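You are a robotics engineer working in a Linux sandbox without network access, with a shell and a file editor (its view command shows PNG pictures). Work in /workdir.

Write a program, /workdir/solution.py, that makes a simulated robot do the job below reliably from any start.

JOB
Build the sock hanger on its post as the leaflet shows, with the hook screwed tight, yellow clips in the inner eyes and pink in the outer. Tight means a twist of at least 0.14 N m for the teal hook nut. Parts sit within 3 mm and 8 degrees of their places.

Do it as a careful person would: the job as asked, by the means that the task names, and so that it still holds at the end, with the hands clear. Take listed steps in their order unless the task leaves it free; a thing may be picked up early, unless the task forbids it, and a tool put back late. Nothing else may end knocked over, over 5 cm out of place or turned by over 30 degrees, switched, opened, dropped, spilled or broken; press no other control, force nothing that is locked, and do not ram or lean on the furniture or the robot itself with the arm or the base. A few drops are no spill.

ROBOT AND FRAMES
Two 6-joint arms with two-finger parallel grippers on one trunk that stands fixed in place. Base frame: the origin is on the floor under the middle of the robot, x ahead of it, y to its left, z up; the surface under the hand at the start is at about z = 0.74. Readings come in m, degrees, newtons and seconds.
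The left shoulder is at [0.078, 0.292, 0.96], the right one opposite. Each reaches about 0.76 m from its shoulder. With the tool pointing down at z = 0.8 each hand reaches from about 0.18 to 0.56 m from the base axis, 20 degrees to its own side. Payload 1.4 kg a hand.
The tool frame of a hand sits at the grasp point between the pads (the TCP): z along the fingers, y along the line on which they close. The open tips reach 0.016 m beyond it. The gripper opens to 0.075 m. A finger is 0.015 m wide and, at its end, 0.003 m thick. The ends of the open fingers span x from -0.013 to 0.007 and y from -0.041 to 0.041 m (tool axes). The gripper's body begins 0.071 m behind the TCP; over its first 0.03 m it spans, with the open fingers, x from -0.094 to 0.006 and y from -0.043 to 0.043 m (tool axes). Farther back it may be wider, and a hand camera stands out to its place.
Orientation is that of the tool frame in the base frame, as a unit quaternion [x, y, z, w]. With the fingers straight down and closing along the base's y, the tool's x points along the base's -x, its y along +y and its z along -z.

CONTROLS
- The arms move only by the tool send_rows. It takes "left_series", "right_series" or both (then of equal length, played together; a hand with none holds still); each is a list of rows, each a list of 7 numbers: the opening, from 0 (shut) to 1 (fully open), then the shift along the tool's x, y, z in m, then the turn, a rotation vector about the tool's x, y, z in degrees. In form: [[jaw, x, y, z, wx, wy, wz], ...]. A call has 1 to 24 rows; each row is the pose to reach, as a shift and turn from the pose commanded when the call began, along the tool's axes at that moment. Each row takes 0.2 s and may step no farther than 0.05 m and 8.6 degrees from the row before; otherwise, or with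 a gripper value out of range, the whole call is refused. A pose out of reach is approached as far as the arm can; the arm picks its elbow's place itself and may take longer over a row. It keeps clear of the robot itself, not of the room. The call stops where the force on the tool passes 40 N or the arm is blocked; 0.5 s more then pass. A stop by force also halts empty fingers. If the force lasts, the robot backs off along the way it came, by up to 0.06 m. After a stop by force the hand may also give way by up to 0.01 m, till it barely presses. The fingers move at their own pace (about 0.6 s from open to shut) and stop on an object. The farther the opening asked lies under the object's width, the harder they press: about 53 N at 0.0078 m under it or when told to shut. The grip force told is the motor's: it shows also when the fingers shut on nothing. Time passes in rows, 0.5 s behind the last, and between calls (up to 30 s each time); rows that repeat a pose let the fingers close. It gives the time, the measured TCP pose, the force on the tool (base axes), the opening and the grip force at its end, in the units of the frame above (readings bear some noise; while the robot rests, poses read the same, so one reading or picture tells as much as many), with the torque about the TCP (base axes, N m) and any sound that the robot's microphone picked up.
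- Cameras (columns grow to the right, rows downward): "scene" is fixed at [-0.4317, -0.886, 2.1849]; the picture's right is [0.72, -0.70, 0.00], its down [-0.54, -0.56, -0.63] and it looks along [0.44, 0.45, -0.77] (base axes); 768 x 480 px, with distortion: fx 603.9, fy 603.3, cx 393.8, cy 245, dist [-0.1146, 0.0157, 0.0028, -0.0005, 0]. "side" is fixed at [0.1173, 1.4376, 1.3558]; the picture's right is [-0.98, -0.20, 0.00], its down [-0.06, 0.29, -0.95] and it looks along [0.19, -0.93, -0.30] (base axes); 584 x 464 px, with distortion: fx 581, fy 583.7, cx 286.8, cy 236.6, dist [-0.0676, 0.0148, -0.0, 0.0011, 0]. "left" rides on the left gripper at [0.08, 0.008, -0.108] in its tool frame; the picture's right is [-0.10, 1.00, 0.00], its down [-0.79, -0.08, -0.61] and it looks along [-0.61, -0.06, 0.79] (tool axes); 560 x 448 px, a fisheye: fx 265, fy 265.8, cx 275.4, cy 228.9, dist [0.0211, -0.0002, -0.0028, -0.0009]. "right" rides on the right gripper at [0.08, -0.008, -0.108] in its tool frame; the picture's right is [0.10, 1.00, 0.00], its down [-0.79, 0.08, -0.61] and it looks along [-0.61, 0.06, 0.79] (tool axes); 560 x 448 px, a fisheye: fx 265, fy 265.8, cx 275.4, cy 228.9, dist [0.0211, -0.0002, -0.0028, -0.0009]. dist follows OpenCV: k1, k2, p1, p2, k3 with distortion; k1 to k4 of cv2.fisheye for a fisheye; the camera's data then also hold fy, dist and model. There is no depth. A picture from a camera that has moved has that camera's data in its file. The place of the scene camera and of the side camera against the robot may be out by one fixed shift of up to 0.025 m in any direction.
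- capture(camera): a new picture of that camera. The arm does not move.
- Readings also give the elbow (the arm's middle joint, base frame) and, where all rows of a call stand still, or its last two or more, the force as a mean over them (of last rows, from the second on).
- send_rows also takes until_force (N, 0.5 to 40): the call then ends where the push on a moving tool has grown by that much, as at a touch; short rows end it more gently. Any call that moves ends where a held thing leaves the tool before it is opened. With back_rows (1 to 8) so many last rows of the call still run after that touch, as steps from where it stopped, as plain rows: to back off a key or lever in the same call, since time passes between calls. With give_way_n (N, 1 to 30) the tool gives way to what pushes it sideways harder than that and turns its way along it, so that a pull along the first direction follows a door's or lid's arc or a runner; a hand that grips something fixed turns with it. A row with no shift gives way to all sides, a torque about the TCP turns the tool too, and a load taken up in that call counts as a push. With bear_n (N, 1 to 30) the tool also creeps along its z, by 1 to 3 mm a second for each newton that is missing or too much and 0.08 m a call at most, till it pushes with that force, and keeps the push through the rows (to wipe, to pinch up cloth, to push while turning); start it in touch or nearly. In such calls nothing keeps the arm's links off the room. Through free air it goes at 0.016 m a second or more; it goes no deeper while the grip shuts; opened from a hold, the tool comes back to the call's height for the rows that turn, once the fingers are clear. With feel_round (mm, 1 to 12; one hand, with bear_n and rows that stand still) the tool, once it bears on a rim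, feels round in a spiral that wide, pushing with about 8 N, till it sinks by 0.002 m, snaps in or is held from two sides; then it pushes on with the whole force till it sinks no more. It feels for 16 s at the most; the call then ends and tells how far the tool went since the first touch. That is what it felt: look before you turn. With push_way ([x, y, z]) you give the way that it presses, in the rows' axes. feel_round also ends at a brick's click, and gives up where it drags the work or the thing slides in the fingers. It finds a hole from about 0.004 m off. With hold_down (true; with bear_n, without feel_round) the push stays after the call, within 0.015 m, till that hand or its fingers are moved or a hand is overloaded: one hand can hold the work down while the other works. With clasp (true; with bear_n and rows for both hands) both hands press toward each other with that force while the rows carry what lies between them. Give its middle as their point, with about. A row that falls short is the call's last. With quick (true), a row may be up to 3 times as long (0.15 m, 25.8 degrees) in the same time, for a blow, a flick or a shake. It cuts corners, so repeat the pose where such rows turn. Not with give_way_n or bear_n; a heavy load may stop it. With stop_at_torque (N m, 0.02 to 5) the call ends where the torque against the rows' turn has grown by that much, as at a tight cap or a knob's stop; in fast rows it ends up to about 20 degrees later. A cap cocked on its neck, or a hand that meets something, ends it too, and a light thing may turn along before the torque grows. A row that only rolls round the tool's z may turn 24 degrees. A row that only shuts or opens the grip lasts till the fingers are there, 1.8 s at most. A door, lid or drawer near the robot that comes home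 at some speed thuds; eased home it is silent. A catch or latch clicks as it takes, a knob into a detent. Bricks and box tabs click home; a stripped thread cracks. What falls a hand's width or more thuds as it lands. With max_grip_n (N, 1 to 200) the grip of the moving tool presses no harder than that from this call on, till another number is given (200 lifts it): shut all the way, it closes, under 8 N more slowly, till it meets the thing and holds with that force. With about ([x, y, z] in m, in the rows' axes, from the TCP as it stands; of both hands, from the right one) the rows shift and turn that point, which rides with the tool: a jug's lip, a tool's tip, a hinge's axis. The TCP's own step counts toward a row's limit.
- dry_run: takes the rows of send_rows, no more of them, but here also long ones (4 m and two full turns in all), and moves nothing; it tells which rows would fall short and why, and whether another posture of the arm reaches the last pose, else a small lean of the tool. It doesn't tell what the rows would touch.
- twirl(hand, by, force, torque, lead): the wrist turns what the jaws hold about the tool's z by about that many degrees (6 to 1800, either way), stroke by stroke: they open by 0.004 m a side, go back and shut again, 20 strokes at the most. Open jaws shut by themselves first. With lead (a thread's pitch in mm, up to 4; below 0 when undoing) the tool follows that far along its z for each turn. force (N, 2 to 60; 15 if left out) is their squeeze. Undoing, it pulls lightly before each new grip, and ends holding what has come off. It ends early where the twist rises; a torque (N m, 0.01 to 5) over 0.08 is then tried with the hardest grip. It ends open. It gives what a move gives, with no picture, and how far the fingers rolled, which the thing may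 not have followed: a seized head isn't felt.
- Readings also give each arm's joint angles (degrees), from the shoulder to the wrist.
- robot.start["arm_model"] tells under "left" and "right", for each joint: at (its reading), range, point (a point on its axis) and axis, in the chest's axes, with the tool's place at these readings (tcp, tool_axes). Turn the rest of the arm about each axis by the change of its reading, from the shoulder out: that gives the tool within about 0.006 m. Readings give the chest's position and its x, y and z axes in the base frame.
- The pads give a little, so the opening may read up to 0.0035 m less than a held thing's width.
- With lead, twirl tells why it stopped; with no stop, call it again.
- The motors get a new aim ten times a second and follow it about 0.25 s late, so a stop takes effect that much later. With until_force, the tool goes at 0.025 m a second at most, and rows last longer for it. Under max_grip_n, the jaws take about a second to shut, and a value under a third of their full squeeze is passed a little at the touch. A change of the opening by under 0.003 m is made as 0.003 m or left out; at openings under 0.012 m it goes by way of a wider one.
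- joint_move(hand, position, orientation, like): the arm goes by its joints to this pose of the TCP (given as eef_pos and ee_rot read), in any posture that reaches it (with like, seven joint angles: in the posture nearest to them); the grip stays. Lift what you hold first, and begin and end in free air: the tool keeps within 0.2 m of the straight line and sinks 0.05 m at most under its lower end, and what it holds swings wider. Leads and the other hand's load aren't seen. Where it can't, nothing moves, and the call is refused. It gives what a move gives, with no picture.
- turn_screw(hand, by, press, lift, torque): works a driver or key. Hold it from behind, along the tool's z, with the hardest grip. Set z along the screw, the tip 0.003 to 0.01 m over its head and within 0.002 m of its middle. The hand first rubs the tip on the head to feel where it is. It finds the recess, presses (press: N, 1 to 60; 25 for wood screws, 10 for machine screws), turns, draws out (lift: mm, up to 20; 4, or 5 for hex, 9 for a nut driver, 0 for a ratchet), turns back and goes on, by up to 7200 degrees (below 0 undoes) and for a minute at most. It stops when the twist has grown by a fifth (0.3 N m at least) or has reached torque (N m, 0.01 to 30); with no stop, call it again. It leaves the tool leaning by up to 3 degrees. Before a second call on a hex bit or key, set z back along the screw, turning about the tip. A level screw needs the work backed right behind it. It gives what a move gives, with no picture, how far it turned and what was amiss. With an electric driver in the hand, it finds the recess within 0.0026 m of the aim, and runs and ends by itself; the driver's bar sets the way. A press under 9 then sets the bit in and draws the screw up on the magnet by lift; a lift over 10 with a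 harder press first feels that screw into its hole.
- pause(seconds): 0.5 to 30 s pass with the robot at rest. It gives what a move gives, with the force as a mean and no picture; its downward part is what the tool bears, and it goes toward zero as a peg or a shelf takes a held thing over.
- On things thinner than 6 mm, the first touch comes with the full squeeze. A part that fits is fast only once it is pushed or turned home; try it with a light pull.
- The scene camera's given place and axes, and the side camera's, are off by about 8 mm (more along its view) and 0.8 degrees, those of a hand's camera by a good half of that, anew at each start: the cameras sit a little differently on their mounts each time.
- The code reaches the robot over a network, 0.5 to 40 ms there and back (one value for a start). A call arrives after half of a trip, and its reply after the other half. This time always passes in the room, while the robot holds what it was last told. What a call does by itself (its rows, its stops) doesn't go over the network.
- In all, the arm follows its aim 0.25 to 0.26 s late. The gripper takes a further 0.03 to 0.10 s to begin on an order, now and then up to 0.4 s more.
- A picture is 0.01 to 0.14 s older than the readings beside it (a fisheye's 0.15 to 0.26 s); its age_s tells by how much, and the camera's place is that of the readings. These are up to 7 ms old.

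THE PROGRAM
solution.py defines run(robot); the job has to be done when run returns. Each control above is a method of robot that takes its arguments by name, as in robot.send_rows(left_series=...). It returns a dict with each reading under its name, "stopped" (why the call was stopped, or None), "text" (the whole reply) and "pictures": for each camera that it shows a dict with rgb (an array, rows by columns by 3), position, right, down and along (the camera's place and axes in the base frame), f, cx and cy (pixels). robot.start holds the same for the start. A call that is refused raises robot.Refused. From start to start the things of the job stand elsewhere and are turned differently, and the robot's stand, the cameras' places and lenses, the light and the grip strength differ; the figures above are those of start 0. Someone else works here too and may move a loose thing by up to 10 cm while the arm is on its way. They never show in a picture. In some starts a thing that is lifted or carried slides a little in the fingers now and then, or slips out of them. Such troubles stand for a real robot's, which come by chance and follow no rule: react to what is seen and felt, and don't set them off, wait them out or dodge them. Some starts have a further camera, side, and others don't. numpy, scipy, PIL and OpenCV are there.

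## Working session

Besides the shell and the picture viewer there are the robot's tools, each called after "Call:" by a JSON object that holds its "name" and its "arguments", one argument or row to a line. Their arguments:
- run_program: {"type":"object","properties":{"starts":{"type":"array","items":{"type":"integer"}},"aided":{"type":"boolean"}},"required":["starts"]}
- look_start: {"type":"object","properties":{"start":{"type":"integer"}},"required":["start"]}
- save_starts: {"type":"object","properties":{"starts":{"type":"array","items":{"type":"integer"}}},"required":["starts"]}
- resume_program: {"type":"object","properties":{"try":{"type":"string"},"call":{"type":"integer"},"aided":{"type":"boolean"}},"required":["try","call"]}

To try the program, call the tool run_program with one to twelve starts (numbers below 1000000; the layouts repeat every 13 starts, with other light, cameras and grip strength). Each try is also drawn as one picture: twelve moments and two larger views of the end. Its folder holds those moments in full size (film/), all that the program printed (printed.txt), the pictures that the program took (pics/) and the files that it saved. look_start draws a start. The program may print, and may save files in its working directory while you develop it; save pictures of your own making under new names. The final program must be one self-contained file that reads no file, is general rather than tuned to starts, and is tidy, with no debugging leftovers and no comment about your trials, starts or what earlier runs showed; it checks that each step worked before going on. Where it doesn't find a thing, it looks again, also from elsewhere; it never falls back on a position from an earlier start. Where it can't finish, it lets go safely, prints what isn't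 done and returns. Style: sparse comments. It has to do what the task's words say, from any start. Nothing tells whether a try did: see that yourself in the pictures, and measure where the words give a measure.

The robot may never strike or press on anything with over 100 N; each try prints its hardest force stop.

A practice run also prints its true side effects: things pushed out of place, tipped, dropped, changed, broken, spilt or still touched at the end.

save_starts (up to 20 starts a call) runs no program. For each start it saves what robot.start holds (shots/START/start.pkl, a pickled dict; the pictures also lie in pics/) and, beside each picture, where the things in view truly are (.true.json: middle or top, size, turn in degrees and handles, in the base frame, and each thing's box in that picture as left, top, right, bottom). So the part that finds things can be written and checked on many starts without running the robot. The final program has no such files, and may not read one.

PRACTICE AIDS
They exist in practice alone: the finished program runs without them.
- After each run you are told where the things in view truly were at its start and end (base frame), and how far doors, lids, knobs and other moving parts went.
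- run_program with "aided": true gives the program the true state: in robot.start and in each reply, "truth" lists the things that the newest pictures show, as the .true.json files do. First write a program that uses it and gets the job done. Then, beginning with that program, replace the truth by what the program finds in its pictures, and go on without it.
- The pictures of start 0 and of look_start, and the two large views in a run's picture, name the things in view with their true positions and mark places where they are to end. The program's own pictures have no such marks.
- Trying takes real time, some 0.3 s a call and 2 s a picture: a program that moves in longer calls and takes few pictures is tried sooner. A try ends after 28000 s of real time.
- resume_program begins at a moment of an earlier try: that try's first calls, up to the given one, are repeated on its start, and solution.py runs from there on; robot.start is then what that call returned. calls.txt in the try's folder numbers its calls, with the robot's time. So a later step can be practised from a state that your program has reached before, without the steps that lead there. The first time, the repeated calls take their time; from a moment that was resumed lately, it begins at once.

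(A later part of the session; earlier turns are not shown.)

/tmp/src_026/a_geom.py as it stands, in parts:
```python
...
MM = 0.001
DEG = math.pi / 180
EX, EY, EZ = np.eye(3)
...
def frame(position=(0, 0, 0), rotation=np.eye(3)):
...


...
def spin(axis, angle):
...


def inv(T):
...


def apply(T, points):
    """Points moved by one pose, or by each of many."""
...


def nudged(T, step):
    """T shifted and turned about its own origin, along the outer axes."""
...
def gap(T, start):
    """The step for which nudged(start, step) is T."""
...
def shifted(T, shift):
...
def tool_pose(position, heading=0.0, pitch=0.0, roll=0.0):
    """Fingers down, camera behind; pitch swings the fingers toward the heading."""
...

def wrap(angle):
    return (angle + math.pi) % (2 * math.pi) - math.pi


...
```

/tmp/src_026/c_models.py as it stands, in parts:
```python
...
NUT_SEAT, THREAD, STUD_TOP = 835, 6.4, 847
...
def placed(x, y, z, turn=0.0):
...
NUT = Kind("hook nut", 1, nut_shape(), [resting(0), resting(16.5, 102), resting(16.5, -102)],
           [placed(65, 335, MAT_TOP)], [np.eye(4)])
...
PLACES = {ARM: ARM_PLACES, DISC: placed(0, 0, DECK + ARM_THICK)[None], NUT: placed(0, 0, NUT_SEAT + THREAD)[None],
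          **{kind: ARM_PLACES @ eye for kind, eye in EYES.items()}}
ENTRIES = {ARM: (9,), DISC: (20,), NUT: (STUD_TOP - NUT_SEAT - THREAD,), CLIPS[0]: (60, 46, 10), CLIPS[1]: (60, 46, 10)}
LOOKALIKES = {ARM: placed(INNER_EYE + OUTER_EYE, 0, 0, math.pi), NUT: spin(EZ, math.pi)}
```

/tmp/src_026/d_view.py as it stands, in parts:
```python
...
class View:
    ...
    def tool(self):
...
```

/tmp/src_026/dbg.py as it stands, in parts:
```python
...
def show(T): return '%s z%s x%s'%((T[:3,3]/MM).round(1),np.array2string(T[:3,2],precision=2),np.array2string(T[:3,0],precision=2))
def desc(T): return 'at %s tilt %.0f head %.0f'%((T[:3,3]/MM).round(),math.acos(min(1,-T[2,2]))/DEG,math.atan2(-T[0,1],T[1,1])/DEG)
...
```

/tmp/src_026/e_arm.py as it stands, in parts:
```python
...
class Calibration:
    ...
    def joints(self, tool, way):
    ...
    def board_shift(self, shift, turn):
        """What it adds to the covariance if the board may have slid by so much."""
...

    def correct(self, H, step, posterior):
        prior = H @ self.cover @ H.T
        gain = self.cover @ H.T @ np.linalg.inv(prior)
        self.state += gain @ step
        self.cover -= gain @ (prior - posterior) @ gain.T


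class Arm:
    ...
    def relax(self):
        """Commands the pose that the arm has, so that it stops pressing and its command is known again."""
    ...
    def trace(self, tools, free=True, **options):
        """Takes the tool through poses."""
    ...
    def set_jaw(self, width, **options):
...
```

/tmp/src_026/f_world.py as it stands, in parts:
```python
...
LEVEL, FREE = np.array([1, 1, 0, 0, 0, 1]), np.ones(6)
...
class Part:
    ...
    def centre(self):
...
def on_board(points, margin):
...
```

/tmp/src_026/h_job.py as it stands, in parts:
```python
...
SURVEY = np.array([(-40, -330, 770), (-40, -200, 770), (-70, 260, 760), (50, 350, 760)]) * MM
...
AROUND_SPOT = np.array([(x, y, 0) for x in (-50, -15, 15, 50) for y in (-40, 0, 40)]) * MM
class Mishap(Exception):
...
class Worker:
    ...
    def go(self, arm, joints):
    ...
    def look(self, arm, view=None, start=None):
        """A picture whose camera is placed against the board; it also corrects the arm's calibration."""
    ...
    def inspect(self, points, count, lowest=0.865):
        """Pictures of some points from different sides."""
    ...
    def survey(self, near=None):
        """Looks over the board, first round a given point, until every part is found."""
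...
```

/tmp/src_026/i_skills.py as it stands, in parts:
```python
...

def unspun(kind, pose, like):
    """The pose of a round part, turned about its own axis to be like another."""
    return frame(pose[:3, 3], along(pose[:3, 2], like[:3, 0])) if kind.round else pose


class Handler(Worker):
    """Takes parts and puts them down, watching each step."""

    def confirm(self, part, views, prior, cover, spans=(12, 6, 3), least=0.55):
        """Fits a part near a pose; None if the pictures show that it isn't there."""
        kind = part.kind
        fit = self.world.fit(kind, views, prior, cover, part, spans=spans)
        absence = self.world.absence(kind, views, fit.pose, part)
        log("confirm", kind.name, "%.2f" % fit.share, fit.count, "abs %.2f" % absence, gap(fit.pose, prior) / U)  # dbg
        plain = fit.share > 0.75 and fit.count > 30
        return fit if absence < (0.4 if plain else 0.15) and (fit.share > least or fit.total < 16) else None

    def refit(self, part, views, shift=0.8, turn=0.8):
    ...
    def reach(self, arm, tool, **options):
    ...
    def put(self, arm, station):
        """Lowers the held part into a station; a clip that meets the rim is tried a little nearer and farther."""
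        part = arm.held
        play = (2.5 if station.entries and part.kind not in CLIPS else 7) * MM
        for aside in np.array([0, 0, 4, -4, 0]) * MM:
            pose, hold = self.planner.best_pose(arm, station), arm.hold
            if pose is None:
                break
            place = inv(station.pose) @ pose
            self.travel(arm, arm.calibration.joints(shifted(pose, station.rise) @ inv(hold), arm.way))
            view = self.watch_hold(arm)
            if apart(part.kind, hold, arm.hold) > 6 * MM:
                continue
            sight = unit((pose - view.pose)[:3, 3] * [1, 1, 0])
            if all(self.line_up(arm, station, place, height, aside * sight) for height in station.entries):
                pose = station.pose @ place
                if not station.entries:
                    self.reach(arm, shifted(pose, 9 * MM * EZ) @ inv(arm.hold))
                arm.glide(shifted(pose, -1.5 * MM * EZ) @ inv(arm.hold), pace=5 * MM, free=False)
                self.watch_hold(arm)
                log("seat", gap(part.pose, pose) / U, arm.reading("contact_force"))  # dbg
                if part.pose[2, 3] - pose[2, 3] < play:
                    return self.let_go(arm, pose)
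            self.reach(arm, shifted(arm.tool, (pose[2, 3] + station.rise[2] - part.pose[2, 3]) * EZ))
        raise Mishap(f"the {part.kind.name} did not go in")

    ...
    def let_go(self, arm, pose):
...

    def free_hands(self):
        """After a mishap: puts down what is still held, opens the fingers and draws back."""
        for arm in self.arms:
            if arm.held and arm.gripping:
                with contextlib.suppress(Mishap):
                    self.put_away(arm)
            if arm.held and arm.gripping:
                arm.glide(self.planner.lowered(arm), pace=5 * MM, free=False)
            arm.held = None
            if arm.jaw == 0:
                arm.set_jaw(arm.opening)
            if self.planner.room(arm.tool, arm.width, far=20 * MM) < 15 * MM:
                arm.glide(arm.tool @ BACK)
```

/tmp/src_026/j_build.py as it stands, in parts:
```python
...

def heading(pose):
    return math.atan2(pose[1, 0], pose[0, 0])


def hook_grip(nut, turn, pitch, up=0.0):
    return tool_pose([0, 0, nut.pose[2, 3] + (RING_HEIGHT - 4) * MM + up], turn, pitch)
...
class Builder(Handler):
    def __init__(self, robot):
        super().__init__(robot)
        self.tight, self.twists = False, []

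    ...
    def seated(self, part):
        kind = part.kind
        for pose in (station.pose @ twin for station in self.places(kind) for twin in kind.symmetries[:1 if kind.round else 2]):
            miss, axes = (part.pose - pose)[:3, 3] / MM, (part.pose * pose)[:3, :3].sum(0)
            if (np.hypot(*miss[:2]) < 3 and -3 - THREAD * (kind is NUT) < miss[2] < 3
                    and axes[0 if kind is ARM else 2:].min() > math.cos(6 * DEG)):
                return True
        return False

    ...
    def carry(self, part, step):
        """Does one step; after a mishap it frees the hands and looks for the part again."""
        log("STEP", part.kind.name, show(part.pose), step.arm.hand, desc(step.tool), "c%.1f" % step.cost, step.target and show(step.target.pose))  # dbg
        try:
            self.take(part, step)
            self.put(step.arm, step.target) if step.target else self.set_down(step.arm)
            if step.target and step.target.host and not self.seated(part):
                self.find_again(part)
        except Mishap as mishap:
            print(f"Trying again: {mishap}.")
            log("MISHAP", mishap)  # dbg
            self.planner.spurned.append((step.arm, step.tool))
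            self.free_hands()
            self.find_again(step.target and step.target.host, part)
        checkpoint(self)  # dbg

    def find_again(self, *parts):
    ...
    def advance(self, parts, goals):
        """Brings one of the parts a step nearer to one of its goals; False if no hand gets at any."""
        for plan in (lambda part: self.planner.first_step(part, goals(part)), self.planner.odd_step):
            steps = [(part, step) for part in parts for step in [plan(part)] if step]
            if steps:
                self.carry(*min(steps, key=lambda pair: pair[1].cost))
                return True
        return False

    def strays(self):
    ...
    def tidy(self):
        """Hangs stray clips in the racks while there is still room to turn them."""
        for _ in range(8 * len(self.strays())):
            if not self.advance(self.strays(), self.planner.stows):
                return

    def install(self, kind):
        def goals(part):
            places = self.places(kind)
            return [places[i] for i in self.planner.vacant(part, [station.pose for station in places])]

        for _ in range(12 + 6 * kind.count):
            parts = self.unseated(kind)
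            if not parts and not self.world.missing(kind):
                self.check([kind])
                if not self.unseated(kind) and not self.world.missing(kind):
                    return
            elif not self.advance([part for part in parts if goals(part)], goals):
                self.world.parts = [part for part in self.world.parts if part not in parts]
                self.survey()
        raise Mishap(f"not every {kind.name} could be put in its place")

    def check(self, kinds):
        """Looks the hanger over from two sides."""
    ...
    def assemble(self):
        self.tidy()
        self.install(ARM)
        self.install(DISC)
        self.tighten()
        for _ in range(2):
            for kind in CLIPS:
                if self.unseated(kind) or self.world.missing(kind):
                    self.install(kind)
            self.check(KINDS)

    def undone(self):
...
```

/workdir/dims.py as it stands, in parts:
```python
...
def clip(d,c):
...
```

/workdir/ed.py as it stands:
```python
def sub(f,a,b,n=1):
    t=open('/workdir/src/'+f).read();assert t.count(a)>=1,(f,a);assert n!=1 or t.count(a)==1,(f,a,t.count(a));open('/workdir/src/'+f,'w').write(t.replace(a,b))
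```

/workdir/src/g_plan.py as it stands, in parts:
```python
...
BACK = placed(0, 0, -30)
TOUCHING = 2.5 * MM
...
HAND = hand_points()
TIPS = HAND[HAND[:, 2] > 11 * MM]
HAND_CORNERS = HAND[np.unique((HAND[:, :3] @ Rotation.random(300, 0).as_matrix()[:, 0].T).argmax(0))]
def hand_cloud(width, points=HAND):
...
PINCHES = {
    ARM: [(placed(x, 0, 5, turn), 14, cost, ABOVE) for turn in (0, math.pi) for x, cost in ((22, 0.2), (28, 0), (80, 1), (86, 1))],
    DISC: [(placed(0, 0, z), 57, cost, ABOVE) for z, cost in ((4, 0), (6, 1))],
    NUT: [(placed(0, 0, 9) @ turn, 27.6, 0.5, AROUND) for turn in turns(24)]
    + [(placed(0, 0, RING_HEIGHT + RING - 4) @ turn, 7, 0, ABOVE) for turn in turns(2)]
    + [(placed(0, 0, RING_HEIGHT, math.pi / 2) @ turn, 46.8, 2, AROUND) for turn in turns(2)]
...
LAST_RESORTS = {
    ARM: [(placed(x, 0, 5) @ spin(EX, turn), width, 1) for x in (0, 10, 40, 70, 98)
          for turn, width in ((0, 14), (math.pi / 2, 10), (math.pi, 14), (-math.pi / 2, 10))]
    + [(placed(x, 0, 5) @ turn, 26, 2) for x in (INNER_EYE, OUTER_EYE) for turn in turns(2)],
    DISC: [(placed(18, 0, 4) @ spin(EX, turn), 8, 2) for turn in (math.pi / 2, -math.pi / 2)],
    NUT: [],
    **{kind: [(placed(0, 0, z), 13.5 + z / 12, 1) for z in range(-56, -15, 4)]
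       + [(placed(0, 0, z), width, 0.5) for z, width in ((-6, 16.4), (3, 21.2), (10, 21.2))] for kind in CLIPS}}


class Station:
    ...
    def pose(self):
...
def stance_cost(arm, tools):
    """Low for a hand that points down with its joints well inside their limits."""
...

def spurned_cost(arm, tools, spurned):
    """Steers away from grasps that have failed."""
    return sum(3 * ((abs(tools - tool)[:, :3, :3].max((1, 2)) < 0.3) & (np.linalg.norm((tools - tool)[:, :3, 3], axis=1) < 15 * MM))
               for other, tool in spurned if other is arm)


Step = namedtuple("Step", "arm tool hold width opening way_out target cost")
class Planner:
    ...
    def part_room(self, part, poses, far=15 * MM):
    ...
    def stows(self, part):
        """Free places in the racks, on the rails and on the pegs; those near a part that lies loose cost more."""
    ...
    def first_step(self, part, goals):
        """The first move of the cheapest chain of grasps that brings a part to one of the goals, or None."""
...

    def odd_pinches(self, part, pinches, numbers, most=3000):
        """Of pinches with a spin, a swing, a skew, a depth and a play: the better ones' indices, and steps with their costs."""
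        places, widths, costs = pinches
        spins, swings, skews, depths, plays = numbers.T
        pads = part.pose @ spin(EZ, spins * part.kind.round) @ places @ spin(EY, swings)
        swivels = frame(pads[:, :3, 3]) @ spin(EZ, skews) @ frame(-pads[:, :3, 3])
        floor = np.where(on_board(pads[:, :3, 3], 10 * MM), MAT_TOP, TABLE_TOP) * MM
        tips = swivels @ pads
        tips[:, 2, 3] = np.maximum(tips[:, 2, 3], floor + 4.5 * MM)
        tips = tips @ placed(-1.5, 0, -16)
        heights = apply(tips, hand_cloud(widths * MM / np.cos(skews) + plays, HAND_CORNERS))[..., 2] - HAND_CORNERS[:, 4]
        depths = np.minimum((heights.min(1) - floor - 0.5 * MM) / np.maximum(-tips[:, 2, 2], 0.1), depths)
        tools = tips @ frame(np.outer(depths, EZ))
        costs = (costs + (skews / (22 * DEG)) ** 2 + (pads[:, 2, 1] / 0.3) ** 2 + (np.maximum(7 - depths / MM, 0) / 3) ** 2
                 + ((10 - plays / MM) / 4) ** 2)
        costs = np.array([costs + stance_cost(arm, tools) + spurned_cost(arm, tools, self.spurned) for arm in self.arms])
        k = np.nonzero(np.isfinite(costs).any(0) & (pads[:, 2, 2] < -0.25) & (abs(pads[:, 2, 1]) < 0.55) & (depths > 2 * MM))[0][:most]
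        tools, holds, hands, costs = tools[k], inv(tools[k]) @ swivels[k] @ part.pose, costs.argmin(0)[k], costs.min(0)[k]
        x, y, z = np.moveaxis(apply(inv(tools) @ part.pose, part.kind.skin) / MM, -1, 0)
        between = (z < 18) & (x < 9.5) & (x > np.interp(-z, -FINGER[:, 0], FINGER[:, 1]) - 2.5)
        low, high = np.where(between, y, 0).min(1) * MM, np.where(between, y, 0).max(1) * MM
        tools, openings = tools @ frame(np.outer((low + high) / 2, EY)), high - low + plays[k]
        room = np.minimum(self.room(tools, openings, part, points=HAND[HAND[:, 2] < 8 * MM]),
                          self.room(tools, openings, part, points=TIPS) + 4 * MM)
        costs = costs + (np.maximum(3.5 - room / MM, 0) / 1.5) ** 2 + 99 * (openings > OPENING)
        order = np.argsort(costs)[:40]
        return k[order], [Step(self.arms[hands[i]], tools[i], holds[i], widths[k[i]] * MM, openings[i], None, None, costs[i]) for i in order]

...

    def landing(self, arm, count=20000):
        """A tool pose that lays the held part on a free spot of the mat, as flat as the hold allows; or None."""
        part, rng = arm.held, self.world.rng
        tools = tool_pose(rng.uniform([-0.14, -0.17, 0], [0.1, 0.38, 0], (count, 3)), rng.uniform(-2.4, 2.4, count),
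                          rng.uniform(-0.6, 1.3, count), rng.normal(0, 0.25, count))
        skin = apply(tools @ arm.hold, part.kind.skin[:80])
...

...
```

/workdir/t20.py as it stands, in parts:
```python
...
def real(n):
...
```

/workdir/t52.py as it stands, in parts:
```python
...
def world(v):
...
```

```bash
cd /workdir; cat > /tmp/e1.py <<'EOF'
s=open('/workdir/src/g_plan.py').read()
a=s.index('    def odd_pinches(');b=s.index('    def landing(')
new='''    def odd_pinches(self, part, numbers, most=3000):
        """Costs and steps for pinches given by their number, spin, swing, skew, depth and play."""
        choice, spins, swings, skews, depths, plays = numbers.T
        places, widths, costs = (np.array(column)[choice.astype(int)] for column in zip(*ODD_PINCHES[part.kind]))
        pads = part.pose @ spin(EZ, spins * part.kind.round) @ places @ spin(EY, swings)
        swivels = frame(pads[:, :3, 3]) @ spin(EZ, skews) @ frame(-pads[:, :3, 3])
        floor = np.where(on_board(pads[:, :3, 3], 10 * MM), MAT_TOP, TABLE_TOP) * MM
        tips = swivels @ pads
        tips[:, 2, 3] = np.maximum(tips[:, 2, 3], floor + 4.5 * MM)
        tips = tips @ placed(-1.5, 0, -16)
        heights = apply(tips, hand_cloud(widths * MM / np.cos(skews) + plays, HAND_CORNERS))[..., 2] - HAND_CORNERS[:, 4]
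        depths = np.minimum((heights.min(1) - floor - 0.5 * MM) / np.maximum(-tips[:, 2, 2], 0.1), depths)
        tools = tips @ frame(np.outer(depths, EZ))
        holds = inv(tools) @ swivels @ part.pose
        stances = np.array([stance_cost(arm, tools) + spurned_cost(arm, tools, self.spurned) for arm in self.arms])
        costs = (costs + stances.min(0) + (skews / (22 * DEG)) ** 2 + (pads[:, 2, 1] / 0.3) ** 2
                 + (np.maximum(7 - depths / MM, 0) / 3) ** 2 + ((10 - plays / MM) / 4) ** 2)
        k = np.nonzero(np.isfinite(costs) & (pads[:, 2, 2] < -0.25) & (abs(pads[:, 2, 1]) < 0.55) & (depths > 2 * MM))[0][:most]
        x, y, z = np.moveaxis(apply(inv(tools[k]) @ part.pose, part.kind.skin) / MM, -1, 0)
        between = (z < 18) & (x < 9.5) & (x > np.interp(-z, -FINGER[:, 0], FINGER[:, 1]) - 2.5)
        low, high = np.where(between, y, 0).min(1) * MM, np.where(between, y, 0).max(1) * MM
        tools[k] = tools[k] @ frame(np.outer((low + high) / 2, EY))
        openings, room = plays.copy(), np.full(len(tools), -np.inf)
        openings[k] += high - low
        room[k] = np.minimum(self.room(tools[k], openings[k], part, points=HAND[HAND[:, 2] < 8 * MM]),
                             self.room(tools[k], openings[k], part, points=TIPS) + 4 * MM)
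        costs = np.where(openings < OPENING, costs + squeeze_cost(room), np.inf)
        best = costs.argmin()
        return costs, Step(self.arms[stances[:, best].argmin()], tools[best], holds[best], widths[best] * MM, openings[best],
                           None, None, costs[best])

    def odd_step(self, part):
        """A step that only brings a part out into the open, for where no proper grasp has room; or None."""
        steps = []
        for askew in (10, 30, 50, 65) * 3:
            bounds = [(0, len(ODD_PINCHES[part.kind]) - 0.1, 0.1), (-9, 9, DEG), (-9, 9, DEG), (-askew * DEG, askew * DEG, DEG),
                      (3 * MM, 12 * MM, 0.3 * MM), (4.5 * MM, 10 * MM, 0.3 * MM)]
            step = minimise(lambda numbers: self.odd_pinches(part, numbers), bounds, 50000, 400, self.world.rng)
            room = self.room(step.tool @ frame(np.outer(np.arange(0, -33, -4) * MM, EZ)), step.opening, part).min()
            if room > -TOUCHING and step.cost + stance_cost(step.arm, step.tool @ BACK) < min([99] + [s.cost for s in steps]):
                bounds = [(4 * MM, 30 * MM, MM)] + [(0, 1, 0.03)] * 2 + [(-0.07, 0.07, 1.5 * MM)] * 2 + [(-0.35, 0.35, 0.7 * DEG)] * 3
                steps += filter(None, [minimise(lambda numbers: self.ways_out(part, step, numbers), bounds, 400, 80, self.world.rng)])
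                log("odd", desc(step.tool), "%.1f room %.1f" % (step.cost, room / MM), [round(s.cost, 1) for s in steps])  # dbg
            if steps and askew == 65:
                break
        return min(steps, key=lambda step: step.cost, default=None)

    def ways_out(self, part, step, numbers):
        """Costs of ways that lift a part a little, draw it aside and raise it; and the step with the best, if that is clear."""
        lifts, leans, aside = numbers[:, :1], numbers[:, 1:3], np.insert(numbers[:, 3:], 2, 0, axis=1)
        ups = np.r_[EZ, 0, 0, 0] - leans[..., None] * np.r_[EZ + step.tool[:3, 2], 0, 0, 0]
        corners = np.cumsum(np.stack([lifts * ups[:, 0], aside, 0.08 * ups[:, 1]], axis=1), axis=1)
        shares = np.array([np.interp(np.r_[-0.5:1.01:0.25, 1.1:2:0.13], range(-1, 3), row) for row in np.eye(4)[1:]]).T
        tools = nudged(step.tool, (shares @ corners).reshape(-1, 6)).reshape(len(numbers), -1, 4, 4)
        costs = stance_cost(step.arm, tools).mean(1) + np.linalg.norm(aside * [25, 25, 0, 3, 3, 2], axis=1)
        k = np.isfinite(costs)
        leeway = np.where(np.arange(len(shares)) < 4, 2 * MM - min(self.part_room(part, step.tool @ step.hold), 0), 0)
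        rooms = np.full((2, len(numbers)), -np.inf)
        rooms[0, k] = (self.part_room(part, tools[k] @ step.hold) + leeway).min(1)
        rooms[1, k] = self.room(tools[k], step.width, part, points=HAND[::2]).min(1)
        costs += squeeze_cost(rooms).sum(0) / 2 + leeway[0] / (2 * MM)
        best = costs.argmin()
        clear = rooms[:, best].min() > -TOUCHING
        return costs, step._replace(way_out=list(corners[best]), cost=step.cost + costs[best]) if clear else None

'''
s=s[:a]+new+s[b:]
s=s.replace('''       + [(placed(0, 0, z), width, 0.5) for z, width in ((-6, 16.4), (3, 21.2), (10, 21.2))] for kind in CLIPS}}
''','''       + [(placed(0, 0, z), width, 0.5) for z, width in ((-6, 16.4), (3, 21.2), (10, 21.2))] for kind in CLIPS}}
ODD_PINCHES = {kind: [pinch[:3] for pinch in PINCHES[kind] + LAST_RESORTS[kind]] for kind in KINDS}
''')
s=s.replace('''def spurned_cost(''','''def squeeze_cost(room):
    return (np.maximum(3.5 - room / MM, 0) / 1.5) ** 2


def minimise(judge, bounds, count, tries, rng, kept=20):
    """Tries random numbers, then ones ever nearer to the best; judge gives their costs and a result."""
    low, high, scale = np.transpose(bounds)
    numbers = rng.uniform(low, high, (count, len(low)))
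    for scatter in (8, 6, 4, 2, 1):
        best = numbers[np.argsort(judge(numbers)[0])[:kept]]
        jitter = rng.normal(size=(tries, len(low))) * scatter * scale
        numbers = np.clip(np.r_[best, best[rng.integers(kept, size=tries)] + jitter], low, high)
    return judge(numbers)[1]


def spurned_cost(''')
open('/workdir/src/g_plan.py','w').write(s)
EOF
python3 /tmp/e1.py; rm -f log.txt; export OMP_NUM_THREADS=1; (python3 t56.py 1 3 5 4 > /tmp/a.txt 2>&1 &  python3 t56.py 6 8 9 11 2 > /tmp/b.txt 2>&1; wait); cat /tmp/a.txt /tmp/b.txt | grep -v "^[0-9]"; grep -c odd log.txt; grep "\[\]" log.txt
```

```text
L1 yell [  21. -361.] NONE
L3 yell [ -62. -183.] at [ -57. -174.  770.] tilt 12 head 58  c10.1 w21/35 pinch z9 clear 7.5 1s
L3 pink [  33. -204.] at [  43. -159.  766.] tilt 2 head 89 ODD sk12 c3.1 w10/23 pinch z-46 clear 5.7 19s
L3 pink [ -65. -343.] at [ -60. -334.  770.] tilt 20 head -103 ODD sk-1 c9.4 w21/26 pinch z8 clear 4.0 14s
L5 yell [-141. -194.] at [-152. -188.  770.] tilt 33 head -30  c10.0 w21/35 pinch z7 clear 7.6 1s
L5 pink [  19. -306.] at [  62. -308.  767.] tilt 22 head -2 ODD sk2 c17.5 w10/16 pinch z-47 clear 3.2 9s
L4 pink [ -44. -257.] at [ -40. -258.  770.] tilt 27 head 0 ODD sk2 c3.6 w21/31 pinch z9 clear 5.5 19s
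L4 pink [  26. -208.] at [  49. -194.  766.] tilt 10 head 27 ODD sk-4 c3.4 w12/22 pinch z-25 clear 6.5 17s
L4 pink [  59. -291.] at [  56. -306.  768.] tilt 17 head -103 ODD sk3 c5.0 w12/23 pinch z-17 clear 6.2 10s
L6 yell [ -48. -308.] at [ -43. -305.  770.] tilt 25 head -1 ODD sk-29 c6.1 w21/32 pinch z11 clear 4.9 20s
L6 pink [-138. -348.] at [-153. -344.  770.] tilt 43 head -15  c11.0 w21/35 pinch z8 clear 8.0 1s
L8 yell [  70. -294.] at [  75. -295.  769.] tilt 28 head -20 ODD sk14 c4.3 w21/33 pinch z11 clear 6.0 13s
L8 pink [ -59. -233.] at [ -54. -224.  770.] tilt 15 head -104 ODD sk14 c8.7 w21/28 pinch z7 clear 3.8 19s
L9 yell [  -3. -263.] at [ -40. -229.  767.] tilt 19 head -69 ODD sk-28 c11.9 w10/23 pinch z-47 clear 3.6 16s
L9 pink [-139. -249.] at [-151. -239.  769.] tilt 42 head -38  c11.3 w21/35 pinch z8 clear 8.0 1s
L11 hook [156. 407.] at [150. 399. 764.] tilt 23 head -108 ODD sk-2 c4.0 w28/36 pinch z11 clear 8.0 8s
L11 pink [ -89. -252.] at [ -47. -265.  767.] tilt 24 head -1 ODD sk15 c10.7 w10/21 pinch z-48 clear 3.0 21s
L2 yell [   6. -350.] at [ -34. -389.  766.] tilt 4 head -135 ODD sk1 c5.1 w9/21 pinch z-57 clear 5.5 13s
L2 yell [-67. -88.] at [ -97. -103.  767.] tilt 46 head 26  c21.1 w11/25 pinch z-26 clear 8.0 3s
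L2 yell [-107. -321.] at [-133. -274.  765.] tilt 46 head -61  c26.4 w10/17 pinch z-46 clear 6.1 5s
L2 pink [  41. -220.] at [  67. -200.  767.] tilt 18 head 15 ODD sk-21 c5.6 w10/28 pinch z-37 clear 4.6 15s
53
  12  odd at [  20. -357.  772.] tilt 22 head -90 11.6 room 1.7 []
  16  odd at [  20. -362.  770.] tilt 23 head -80 13.6 room -1.2 []
  18  odd at [  18. -354.  771.] tilt 21 head -86 11.0 room -0.4 []
  22  odd at [  18. -354.  772.] tilt 21 head -88 10.8 room 0.1 []
```

```bash
cd /workdir; python3 - <<'EOF'
from ed import sub
sub('g_plan.py',"""        room[k] = np.minimum(self.room(tools[k], openings[k], part, points=HAND[HAND[:, 2] < 8 * MM]),
                             self.room(tools[k], openings[k], part, points=TIPS) + 4 * MM)
""","""        shanks = HAND[HAND[:, 2] < 8 * MM]
        room[k] = np.min([self.room(tools[k], openings[k], part, points=shanks),
                          self.room(tools[k], widths[k] * MM, part, points=shanks[::4]),
                          self.room(tools[k], openings[k], part, points=TIPS) + 4 * MM], axis=0)
""")
sub('e_arm.py',"""    def correct(self, H, step""","""    def board_moved(self, motion):
        self.shoulder, self.state[:6] = inv(motion) @ nudged(self.shoulder, self.state[:6]), 0
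        self.cover += self.board_shift(5, 1.2)

    def correct(self, H, step""")
EOF
cat > t58.py <<'EOF'
from t49 import *
for ang in map(float,sys.argv[1:]):
    W,P=real(1)
    M=placed(-20,200,0,-ang*DEG)@placed(20,-200,0)
    for a in P.arms: a.calibration.board_moved(M)
    for p in W.parts:
        if p.kind in CLIPS and p.pose[2,3]<.79:
            t=time.time();s=p.kind in CLIPS and P.first_step(p,P.stows(p)) or P.odd_step(p)
            if s is None: print(ang,p.kind.name[:4],(p.pose[:2,3]/MM).round(),'NONE',flush=True);continue
            H=HAND[HAND[:,2]<-.008].copy();H[:,4]=0
            r=P.room(np.array([s.tool@placed(0,0,-b) for b in range(0,31,3)]),s.opening,p,points=H).min()
            print('L',ang,p.kind.name[:4],(p.pose[:2,3]/MM).round(),desc(s.tool),'ODD sk%.0f'%(gap(s.tool@s.hold,p.pose)[5]/DEG) if s.target is None else '','c%.1f w%.0f/%.0f'%(s.cost,s.width/MM,s.opening/MM),'pinch z%.0f'%(apply(inv(s.hold),[0,0,.011])[2]/MM),'clear %.1f'%(r/MM),'%.0fs'%(time.time()-t),flush=True)
EOF
export OMP_NUM_THREADS=1; (python3 t58.py 0 3 5 > /tmp/a.txt 2>&1 &  python3 t58.py 7 9 11 > /tmp/b.txt 2>&1; wait); cat /tmp/a.txt /tmp/b.txt | grep -v "hanger arm"
```

```text
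0.0 yell [  21. -361.] NONE
3.0 yell [  21. -361.] NONE
5.0 yell [  21. -361.] NONE
L 7.0 yell [  21. -361.] at [  67. -385.  767.] tilt 23 head -21 ODD sk7 c20.1 w9/19 pinch z-55 clear 1.0 15s
L 9.0 yell [  21. -361.] at [  67. -385.  767.] tilt 21 head -15 ODD sk13 c8.7 w9/22 pinch z-56 clear 4.6 13s
L 11.0 yell [  21. -361.] at [  68. -385.  767.] tilt 19 head -21 ODD sk7 c7.2 w9/21 pinch z-56 clear 4.4 15s
```

```bash
cd /workdir; python3 - <<'EOF'
from ed import sub
sub('i_skills.py','''    def free_hands(self):''','''    def swing_board(self, angle):
        """Turns the board by its near rack, which draws the right end nearer or takes it back."""
        motions = PIVOT @ spin(EZ, np.linspace(0, -angle, 14)) @ inv(PIVOT)
        tools = [tool_pose(np.array([RACKS[0], -335, DECK + 5]) * MM, turn * DEG, pitch * DEG) for turn in (-90, 90) for pitch in (0, 15, 30)]
        arm, tool = min(itertools.product(self.arms, tools), key=lambda pair: stance_cost(pair[0], motions @ pair[1]).sum())
        arm.opening = 55 * MM
        arm.set_jaw(arm.opening)
        self.go(arm, arm.calibration.joints(tool @ BACK, arm.way))
        self.look(arm)
        self.reach(arm, tool)
        arm.set_jaw(0)
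        if not 22 * MM < arm.width < 32 * MM:
            raise Mishap("the rack was not caught")
        start = arm.tool
        arm.trace(motions @ start, free=False)
        arm.relax()
        motion = nudged(start, gap(arm.tool, start) * LEVEL) @ inv(start)
        self.swung -= heading(motion)
        for each in self.arms:
            each.calibration.board_moved(motion)
        arm.set_jaw(arm.opening)
        self.reach(arm, shifted(arm.tool, 40 * MM * EZ))
        self.inspect(SURVEY[1] + AROUND_SPOT, 2)

    def free_hands(self):''')
sub('i_skills.py','''def unspun(kind''','''PIVOT, SWING = placed(-20, 200, 0), 10 * DEG


def unspun(kind''')
sub('i_skills.py','''    """Takes parts and puts them down, watching each step."""
''','''    """Takes parts and puts them down, watching each step."""

    swung = 0.0
''')
sub('j_build.py','''def heading(pose):
    return math.atan2(pose[1, 0], pose[0, 0])


''','')
sub('a_geom.py','''def wrap(angle):''','''def heading(pose):
    return math.atan2(pose[1, 0], pose[0, 0])


def wrap(angle):''')
sub('j_build.py','''        self.tight, self.twists = False, []''','''        self.tight, self.twists, self.stuck = False, [], 0''')
sub('j_build.py','''        """Brings one of the parts a step nearer to one of its goals; False if no hand gets at any."""
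        for plan in (lambda part: self.planner.first_step(part, goals(part)), self.planner.odd_step):
            steps = [(part, step) for part in parts for step in [plan(part)] if step]
            if steps:
                self.carry(*min(steps, key=lambda pair: pair[1].cost))
                return True
        return False
''','''        """Brings one of the parts a step nearer to a goal; if no hand gets at any, looks anew or draws the board nearer."""
        for plan in (lambda part: self.planner.first_step(part, goals(part)), self.planner.odd_step):
            steps = [(part, step) for part in parts for step in [plan(part)] if step]
            if steps:
                self.stuck = 0
                return self.carry(*min(steps, key=lambda pair: pair[1].cost))
        self.stuck += 1
        log("STUCK", self.stuck, [show(part.pose) for part in parts])  # dbg
        if self.stuck % 2 == 0 and any(part.centre[1] < -0.1 for part in parts):
            return self.swing_to(SWING)
        self.world.parts = [part for part in self.world.parts if part not in parts]
        self.survey(parts[0].centre if parts else None)

    def swing_to(self, angle):
        for _ in range(2):
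            try:
                if abs(angle - self.swung) > 2.5 * DEG:
                    self.swing_board(angle - self.swung)
            except Mishap as mishap:
                self.recover(mishap)

    def recover(self, mishap):
        print(f"Trying again: {mishap}.")
        log("MISHAP", mishap)  # dbg
        self.free_hands()
''')
sub('j_build.py','''            print(f"Trying again: {mishap}.")
            log("MISHAP", mishap)  # dbg
            self.planner.spurned.append((step.arm, step.tool))
            self.free_hands()
''','''            self.planner.spurned.append((step.arm, step.tool))
            self.recover(mishap)
''')
sub('j_build.py','''                print(f"Trying again: {mishap}.")
                log("MISHAP", mishap)  # dbg
                self.free_hands()
                self.find_again(nut)''','''                self.recover(mishap)
                self.find_again(nut)''')
sub('j_build.py','''        for _ in range(8 * len(self.strays())):
            if not self.advance(self.strays(), self.planner.stows):
                return
''','''        for _ in range(8 * len(self.strays())):
            if self.strays() and self.stuck < 4:
                self.advance(self.strays(), self.planner.stows)
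        self.swing_to(0)
''')
sub('j_build.py','''            elif not self.advance([part for part in parts if goals(part)], goals):
                self.world.parts = [part for part in self.world.parts if part not in parts]
                self.survey()
''','''            else:
                self.advance([part for part in parts if goals(part)], goals)
''')
sub('j_build.py','''            self.check(KINDS)
''','''            self.swing_to(0)
            self.check(KINDS)
''')
EOF
sed -n '/def install/,/def check/p' src/j_build.py; cat mock.py | head -120
```

```text
    def install(self, kind):
        def goals(part):
            places = self.places(kind)
            return [places[i] for i in self.planner.vacant(part, [station.pose for station in places])]

        for _ in range(12 + 6 * kind.count):
            parts = self.unseated(kind)
            if not parts and not self.world.missing(kind):
                self.check([kind])
                if not self.unseated(kind) and not self.world.missing(kind):
                    return
            else:
                self.advance([part for part in parts if goals(part)], goals)
        raise Mishap(f"not every {kind.name} could be put in its place")

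    def check(self, kinds):
"""Own crude stand-in for the robot: kinematics with errors, flat rendering, attach/drop. For catching code errors only."""
import sys,os,pickle,time,runpy;sys.path.insert(0,'/workdir/src')
from f_world import *
from t5h import HUB as HUBS
class Refused(Exception): pass
def kinds(): return {k.name:k for k in [ARM,DISC,NUT]+CLIPS}
def nominal():
    P=[['hanger arm',frame(np.array([-135,199+57*k,759])*MM)] for k in range(4)]+[['clamp disc',frame(np.array([65,235,757])*MM)],['hook nut',frame([.05,.39,.749])@spin(EZ,1.)@NUT.rests[0]]]
    return P+[[CLIPS[(i+k)%2].name,frame(np.array([x,y,DECK])*MM)@spin(EZ,math.pi/2)] for i,x in enumerate(RACKS) for k,y in enumerate(RACK_HOLES)]
class Mock:
    Refused=Refused
    def __init__(s,n,parts=None):
        s.rng=r=np.random.default_rng(n);st=pickle.load(open(f'/workdir/shots/{n%13}/start.pkl','rb'));s.pic0=st['pictures'];s.B=frame(HUBS[n%13]);s.t=0;s.calls=0
        f=f'/workdir/layouts/{n%13}.pkl';K=kinds()
        s.parts=[[K[a],T] for a,T in (parts or (pickle.load(open(f,'rb')) if os.path.exists(f) else nominal()))]
        s.q={h:read_joints(st,h) for h in HANDS};s.cmd={h:forward(h,s.q[h]) for h in HANDS};s.w={h:.075 for h in HANDS};s.held={h:None for h in HANDS}
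        s.off={h:r.normal(0,2*DEG,6)*[.5,.5,1,1,1,1] for h in HANDS};s.M0={h:inv(s.cmd[h])@View(st['pictures'][h]).pose for h in HANDS}
        s.M={h:nudged(s.M0[h],r.multivariate_normal(np.zeros(6),spread(3,.25))) for h in HANDS};s.worst=0;s.turned=0;s.twist=0
        s.start=s.reply();s.start['pictures']={h:s.shot(h) for h in HANDS}
    def tool(s,h): return inv(s.B)@forward(h,s.q[h]+s.off[h])
    def reply(s,stopped=None):
        d=dict(t=s.t,stopped=stopped,text='')
        for h in HANDS:
            q=s.q[h]*([-1,1,1,1,-1,-1] if h=='left' else 1)+[0,0,0,0,math.pi/2,0];T=forward(h,s.q[h])
            d.update({h+'_joint angles':np.insert(q/DEG,2,0).round(1),h+'_eef_pos':T[:3,3].round(4),h+'_width':s.w[h],h+'_contact_force':[0,0,0],h+'_mean force':[0,0,0],h+'_torque':[0,0,s.twist],h+'_grip_force':50*(s.held[h] is not None)})
        return d
    def shot(s,h):
        p=dict(s.pic0[h]);v=View(p);v.mount=s.M[h];v.width=s.w[h];v.pose=s.tool(h)@v.mount
        d,c,_=v.render(FIXED+[(k.shape,T) for k,T in s.parts],STEP)
        p['rgb']=np.clip(cv2.GaussianBlur(PAINT[c]*(d>0)[...,None],(0,0),.6*STEP)+s.rng.normal(0,1.5,c.shape+(3,)),0,255).astype(np.uint8)
        C=forward(h,s.q[h])@s.M0[h];p.update(position=C[:3,3],right=C[:3,0],down=C[:3,1],along=C[:3,2]);return p
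    def capture(s,camera): s.calls+=1;return dict(pictures={camera:s.shot(camera)})
    def joint_move(s,hand,position,orientation,like): s.calls+=1;s.cmd[hand]=frame(position,Rotation.from_quat(orientation).as_matrix());return s.reply()
    def pause(s,seconds): s.t+=seconds;return s.reply()
    def gap(s,pts,skip): return min([sh.distance(apply(inv(T),pts)).min() for sh,T in FIXED+[(p[0].shape,p[1]) for p in s.parts if p is not skip]])
    def jaws(s,h,w):
        T=s.tool(h)
        if s.held[h] is not None and w>s.w[h]+.002:
            p=s.held[h][0];s.held[h]=None
            for T in ([placed(0,0,841.4-min(s.turned/360,4.5)*1.42,math.atan2(p[1][1,0],p[1][0,0]))] if p[0] is NUT else [frame(Q[:3,3],along(EZ,p[1][:3,0])) for Q in np.concatenate([p[0].stows,PLACES[p[0]]])] if p[0].round else []):
                if np.linalg.norm((T-p[1])[:3,3])<.005 and p[1][2,2]>.97: p[1]=T;s.w[h]=w;return
            p[1]=shifted(p[1],.003*EZ)
            for _ in range(400):
                if s.gap(apply(shifted(p[1],-.0005*EZ),p[0].shape.edges[:,0]),p)<-.0001: break
                p[1]=shifted(p[1],-.0005*EZ)
        if s.held[h] is None:
            for p in s.parts:
                e=apply(inv(T)@p[1],p[0].shape.edges[:,0]);e=e[(e[:,2]<.016)&(e[:,2]>-.05)&(e[:,0]<.007)&(e[:,0]>-.020+e[:,2])&(abs(e[:,1])<s.w[h]/2+.001)]
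                if len(e) and np.ptp(e[:,1])>w:
                    p[1]=shifted(p[1],-T[:3,1]*(e[:,1].max()+e[:,1].min())/2);s.held[h]=(p,inv(T)@p[1]);w=np.ptp(e[:,1]);break
            s.w[h]=w
    def scatter(s,p):
        for _ in range(500):
            T=frame(np.r_[p[1][:2,3]+s.rng.uniform(-.08,.08,2),.749])@spin(EZ,s.rng.uniform(0,7))@p[0].rests[1 if p[0] is NUT else 0];sk=apply(T,p[0].skin)
            if on_board(sk,0).all() and s.gap(sk+.002*EZ,p)>.001: p[1]=T;return
    def send_rows(s,left_series=None,right_series=None,**kw):
        h,rows=('left',left_series) if left_series else ('right',right_series);s.calls+=1
        if not 0<len(rows)<=24: raise Refused('rows')
        T0=last=s.cmd[h];stopped=None
        for r in rows:
            T=T0@frame(r[1:4],rot(np.radians(r[4:])));g=gap(T,last);last=T
            if np.linalg.norm(g[:3])>.05 or np.linalg.norm(g[3:])>8.6*DEG: raise Refused('step')
        if TROUBLE and s.held[h] is not None and s.tool(h)[2,3]>.85 and len(rows)>8 and not(s.held[h][0][0] is NUT and s.w[h]<.01):
            u=s.rng.random()
            if u<.06: print('MOCK slide');s.held[h]=(s.held[h][0],nudged(s.held[h][1],np.r_[s.rng.normal(0,.002),0,.003,0,s.rng.normal(0,.15),0]))
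            elif u<.1:
                p=s.held[h][0];s.held[h]=None;s.w[h]=0;s.scatter(p);print('MOCK drop',p[0].name,(p[1][:3,3]/MM).round());return s.reply('left the tool')
        if TROUBLE and s.held[h] is None and s.t>110 and s.rng.random()<.02:
            c=[p for p in s.parts if np.hypot(*p[1][:2,3])>.15 and .05<np.linalg.norm((p[1]-s.tool(h))[:3,3])<.2]
            if c: s.scatter(c[0]);print('MOCK moved',c[0][0].name,(c[0][1][:3,3]/MM).round())
        for r in rows:
            T=T0@frame(r[1:4],rot(np.radians(r[4:])));c=inverse(h,T);s.t+=.2
            if slack(c)<-2.5*DEG: print('MOCK limit',h,(c/DEG).round())
            q0=s.q[h];lag=FRICTION_LAG+s.rng.normal(0,.06*DEG,6);s.q[h]=np.clip(q0,c-lag,c+lag);s.cmd[h]=T;s.jaws(h,r[0]*.075)
            tool=s.tool(h);p=s.held[h] and s.held[h][0]
            if p:
                N=tool@s.held[h][1]
                if p[0] is NUT and s.w[h]<.01 and np.hypot(*N[:2,3])<.005 and N[2,3]<.844: s.turned-=gap(N,p[1])[5]/DEG;s.twist=.07+max(0,s.turned-1620)*.008
                p[1]=N
            pts=np.concatenate([apply(F,sh.edges[::3,0]) for sh,F in gripper_items(tool,s.w[h])[:2]]+([apply(p[1],p[0].skin)] if p else []))
            d=s.gap(pts,p)
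            if d<-.0012 and not(p and (p[0] is NUT and np.hypot(*p[1][:2,3])<.005 or p[0] in CLIPS and p[1][2,2]>.97 and apart(p[0],p[0].stows,frame(np.r_[p[1][:2,3],.817])).min()<.003)): print('MOCK hit %.1f'%(d/MM),h,(tool[:3,3]/MM).round(),p and p[0].name);s.worst=min(s.worst,d)
        s.t+=.5;return s.reply(stopped)
STEP=1;TROUBLE=int(os.environ.get('TROUBLE',0))
if __name__=='__main__':
    D='/tmp/mock'+sys.argv[1];os.system('rm -rf '+D);os.makedirs(D);os.chdir(D);t=time.time();m=Mock(int(sys.argv[1]))
    runpy.run_path(sys.argv[2] if len(sys.argv)>2 else '/workdir/solution.py')['run'](m)
    print('mock: sim %.0f s, %d calls, real %.0f s'%(m.t,m.calls,time.time()-t))
```

```bash
cd /workdir; python3 - <<'EOF'
from ed import sub
sub('i_skills.py','''                if part.pose[2, 3] - pose[2, 3] < play:
                    return self.let_go(arm, pose)''','''                miss = (part.pose - pose)[:3, 3]
                if miss[2] < play or part.kind is NUT and np.hypot(*miss[:2]) < 2.5 * MM:
                    return self.let_go(arm, pose)''')
sub('i_skills.py','''        for arm in self.arms:
            if arm.held and arm.gripping:
                with contextlib''','''        for arm in self.arms:
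            if arm.held and np.linalg.norm((PLACES[arm.held.kind] - arm.held.pose)[:, :3, 3], axis=1).min() < 6 * MM:
                arm.held = None
            if arm.held and arm.gripping:
                with contextlib''')
sub('j_build.py','''            if (np.hypot(*miss[:2]) < 3 and -3 - THREAD * (kind is NUT) < miss[2] < 3
''','''            if (np.hypot(*miss[:2]) < 3 + (kind is NUT) and abs(miss[2]) < 3 + THREAD * (kind is NUT)
''')
sub('c_models.py','NUT: (STUD_TOP - NUT_SEAT - THREAD,)','NUT: (STUD_TOP + 1 - NUT_SEAT - THREAD,)')
EOF
./rl.sh 026_start132 "look|twist|TRUTH" | head -90; cat t52.py
```

```text
c8 board [np.float64(0.25), np.float64(0.21), np.float64(0.68), np.float64(0.28), np.float64(0.69), np.float64(0.23), np.float64(0
c16 board [np.float64(0.66), np.float64(0.65), np.float64(0.66), np.float64(0.32), np.float64(0.3), np.float64(0.24), np.float64(0
c23 board [np.float64(0.7), np.float64(0.69), np.float64(0.7), np.float64(0.66), np.float64(0.36), np.float64(0.22), np.float64(0.
c42 STEP yellow [-66.1 -87.9 759.4] z[0.89 0.45 0.1] right at [-96 -103 768] tilt 46 head 27 c21.0 [-125 65.8 759.2] z[0 0.99 0.1]
c48 cf yellow 0.83 40 abs 0.00 [-0.5 0.4 -2.5 -10.2 -2.4 -1.6]
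c50 cf yellow 0.71 35 abs 0.01 [-0.1 -0.1 -1.7 -5.5 -2 -0.3]
c52 grip 9.9 of 11.0 miss [1.2 -0.2 0.1]
c55 cf yellow 0.67 20 abs 0.00 [0.3 -0.2 -0.1 -2.2 -1.6 0.3]
c55 cf yellow 0.62 10 abs 0.01 [1.9 0.9 -0.5 -1.4 -1.6 1.4]
c60 cf yellow 0.55 16 abs 0.01 [0.2 -0.1 0 0.1 -17 -2.1]
c60 cf yellow 0.68 21 abs 0.00 [0 2.4 0.3 -2.9 -3.9 1]
c63 cf yellow 0.73 24 abs 0.00 [-0.1 0.2 -0.2 0.2 -5.7 0.5]
c63 cf yellow 0.65 15 abs 0.01 [-0.2 0.4 0.4 -3.2 -7.1 1.3]
c63 seat [-1.1 0.2 2 0 -0.6 1.6] [-2.1 -0.7 5.6]
c66 cf yellow 0.64 34 abs 0.01 [-0.7 0.3 -0.9 -3.7 -1.2 0.9]
c66 STEP yellow [-125.4 62.8 759.5] z[-0.02 1 0.04] right at [-126 78 768] tilt 28 head 91 c9.1 [-95 -205 817] z[0 0 1]
c72 cf yellow 0.11 10 abs 0.15 [-3 2.2 -0.3 0.5 -7.1 0]
c72 MISHAP the yellow is not where it was
c77 cf yellow 0.48 79 abs 0.05 [-0.6 2.5 -1.8 1 -2 0.5]
c83 STEP yellow [-125.8 76.2 759.8] z[0.02 0.99 0.1] right at [-126 91 769] tilt 24 head 89 c12.2 [-95 -205 817] z[0 0 1]
c86 cf yellow 0.59 48 abs 0.03 [0 0 0.2 0.8 18.4 2.6]
c88 cf yellow 0.55 51 abs 0.03 [-0.2 -0.2 0.4 -0.2 -7.3 -0.5]
c88 MISHAP the yellow is not where it was
c95 cf yellow 0.80 116 abs 0.01 [0 0.1 -0.2 -0.2 -13 -1]
c95 STEP yellow [-125.8 76.3 759.8] z[0 0.99 0.11] right at [-126 91 769] tilt 24 head 90 c15.0 [-95 -205 817] z[0 0 1]
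c99 cf yellow 0.57 45 abs 0.03 [-0.1 -0.1 0.2 0.5 14.6 1.7]
c101 cf yellow 0.51 46 abs 0.03 [-0.1 -0.1 0.2 -0.2 -2.8 -0.2]
c101 MISHAP the yellow is not where it was
c107 cf yellow 0.80 134 abs 0.00 [0.2 0 0 0 -6.1 -0.8]
c107 STEP yellow [-125.7 76.1 760.1] z[0 0.99 0.11] right at [-126 86 771] tilt 4 head 90 c15.7 [-125 -129.2 759.2] z[0 0.99 0.1]
c111 cf yellow 0.84 69 abs 0.00 [-0.1 -0.1 -0.4 0.2 -18.8 -1.9]
c113 cf yellow 0.81 65 abs 0.00 [0 0.3 -0.6 0.8 1.2 0.2]
c115 cf yellow 0.83 65 abs 0.00 [0 0.2 -0.3 1.1 -0.1 0]
c117 cf yellow 0.83 68 abs 0.00 [-0.1 0.1 -0.2 0.7 -2.4 -0.4]
c119 grip 20.1 of 21.2 miss [0.7 0.1 -0.3]
c121 cf yellow 0.80 56 abs 0.00 [0 0.2 -0.2 1.7 -0.2 0]
c125 cf yellow 0.80 57 abs 0.01 [0 0.2 0 1.1 1.1 0.2]
c128 cf yellow 0.76 53 abs 0.01 [0 0.1 0 0.8 1.6 0.2]
c128 cf yellow 0.81 57 abs 0.01 [0.1 0 0.2 2.8 0.6 -0.1]
c128 seat [-0.9 0.1 -0.2 -0.2 0.1 -0.1] [-0.6 -0.6 3.6]
c131 cf yellow 0.83 68 abs 0.00 [-1.2 0.1 -0.2 0.3 -1 -0]
c131 STEP yellow [-126.2 -129.2 759.3] z[0 1 0.09] right at [-126 -114 768] tilt 25 head 90 c8.9 [-95 -205 817] z[0 0 1]
c134 cf yellow 0.49 38 abs 0.04 [0 -0.1 0.2 0.4 46.1 4.5]
c134 MISHAP the yellow is not where it was
c140 cf yellow 0.74 118 abs 0.00 [0.1 -0.3 -0.1 0.7 1.8 0.1]
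c140 STEP yellow [-126.1 -129.6 759.2] z[0 1 0.09] right at [-126 -115 770] tilt 35 head -90 c9.6 [-95 -205 817] z[0 0 1]
c145 cf yellow 1.00 45 abs 0.00 [-0.2 -0.2 0.8 0.8 -11.3 -0.7]
c147 cf yellow 0.82 45 abs 0.00 [-0.2 0.2 0 0.9 12.9 0.9]
c149 grip 20.1 of 21.2 miss [0.5 0.1 -0.5]
c151 cf yellow 0.62 16 abs 0.00 [0.1 0.8 -0.4 -0.8 10.5 1.6]
c151 cf yellow 0.40 14 abs 0.00 [0 -0.4 -0.2 -5.6 -8.9 -1.4]
c156 cf yellow 0.87 27 abs 0.00 [0 -0.8 0.7 -0.1 1.5 24.3]
c158 cf yellow 0.82 28 abs 0.00 [0.1 -0.6 1.1 0.1 0.6 12.8]
c158 line 60 [0.4 1.6 -0.8] [0.4 -0.3]
c160 cf yellow 0.76 28 abs 0.02 [0.1 -0.6 0.9 0.4 0.5 -8]
c160 cf yellow 0.66 29 abs 0.09 [-0.1 -0.6 -2.3 13 4.8 -8.6]
c160 line 46 [-0.7 0.7 -0.9] [0.2 0.4]
c162 cf yellow 0.85 17 abs 0.01 [0.4 -0.6 1 0.3 -0.4 4.8]
c162 line 10 [0.2 0.4 0.3] [0.1 -0.9]
c164 cf yellow 0.76 16 abs 0.02 [0.2 -0.4 1.3 0.9 0.1 3.7]
c164 cf yellow 0.73 16 abs 0.02 [0.5 -0.3 1.8 1.2 -1.4 -21.4]
c164 seat [0.8 0.4 1.3 0.4 0 0] [-2 -0.6 0.4]
c167 cf yellow 1.00 30 abs 0.19 [0.6 0.9 2.9 0.5 -0.4 -21.8]
c167 MISHAP the yellow is not where it was
c173 cf yellow 0.77 51 abs 0.00 [1 0.1 -0.6 0.4 -0.3 4.5]
c173 STEP yellow [5.4 -349.6 760] z[0.72 0.69 0.1] right at [-30 -383 768] tilt 4 head -136 c23.5 [-125 -20.8 759.2] z[0 -0.99 0.1
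c178 cf yellow 0.92 22 abs 0.00 [0.2 0.3 -0.2 0.6 -0.7 0.5]
c180 cf yellow 0.94 17 abs 0.00 [0 -0.1 0 -0.5 -0.6 0.1]
c182 cf yellow 0.94 15 abs 0.00 [-0.1 -0.2 0 -1.2 -1.2 -0.2]
c184 cf yellow 0.88 15 abs 0.02 [0.1 0.2 -0.4 0.8 0.3 0.4]
c186 grip 0.0 of 10.0 miss [-0.4 1.9 -11.3]
c186 MISHAP the yellow was not caught
c187 ENOUGH
"""fit nearest part & show hits: t52.py RUN:call[:kind] ..."""
from vc import *
from j_build import *
import mock
K=mock.kinds();ims=[]
def world(v):
    W=World();W.parts=[Part(K[n],T,spread(1,1)) for n,T in v.parts];return W
def hits(W,v,kind,pose,p,scale=5,size=72):
    o=Outline(v,W.scene(v,[(kind.shape,pose)],p),[0],3,300);off,tr=o.matches(np.zeros(len(o.pixels)),1)
    im=cv2.resize(np.uint8(v.rgb[...,::-1]),None,fx=scale,fy=scale,interpolation=cv2.INTER_CUBIC)
    for px,n,d,t in zip(o.pixels,o.normal,off,tr):
        c=(0,160,0) if t>0 and abs(d)<1.2 else (0,0,255) if t>0 else (255,0,0)
        cv2.circle(im,tuple(int(round(x)) for x in (px+.5)*scale-.5),1,c,-1)
        if t>0: cv2.line(im,tuple(int(round(x)) for x in (px+.5)*scale-.5),tuple(int(round(x)) for x in (px+n*d+.5)*scale-.5),c,1)
    c=(v.project(apply(pose,(kind.shape.low+kind.shape.high)/2))*scale).astype(int);s=size*scale//2;im=np.pad(im,((s,s),(s,s),(0,0)));c=np.clip(c,0,[im.shape[1]-2*s,im.shape[0]-2*s])
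    return im[c[1]:c[1]+2*s,c[0]:c[0]+2*s]
if __name__=='__main__':
  for a in sys.argv[1:]:
    r,c,*k=a.split(':');R=glob.glob('/workdir/runs/'+r)[0];v=load(R,int(c));W=world(v)
    p=min([p for p in W.parts if not k or k[0] in p.kind.name],key=lambda p:np.linalg.norm((p.pose-v.tool)[:3,3]))
    f=W.fit(p.kind,[v],p.pose,doubt(p.kind,p.pose,1.2,1.2),p,spans=(12,6,3));print(a,p.kind.name,'%.2f'%f.share,f.count,gap(f.pose,p.pose)/U,'abs %.2f'%W.absence(p.kind,[v],f.pose,p))
    ims.append(hits(W,v,p.kind,f.pose,p,3,155))
  mont(ims,'v/a.png',3,1)
```

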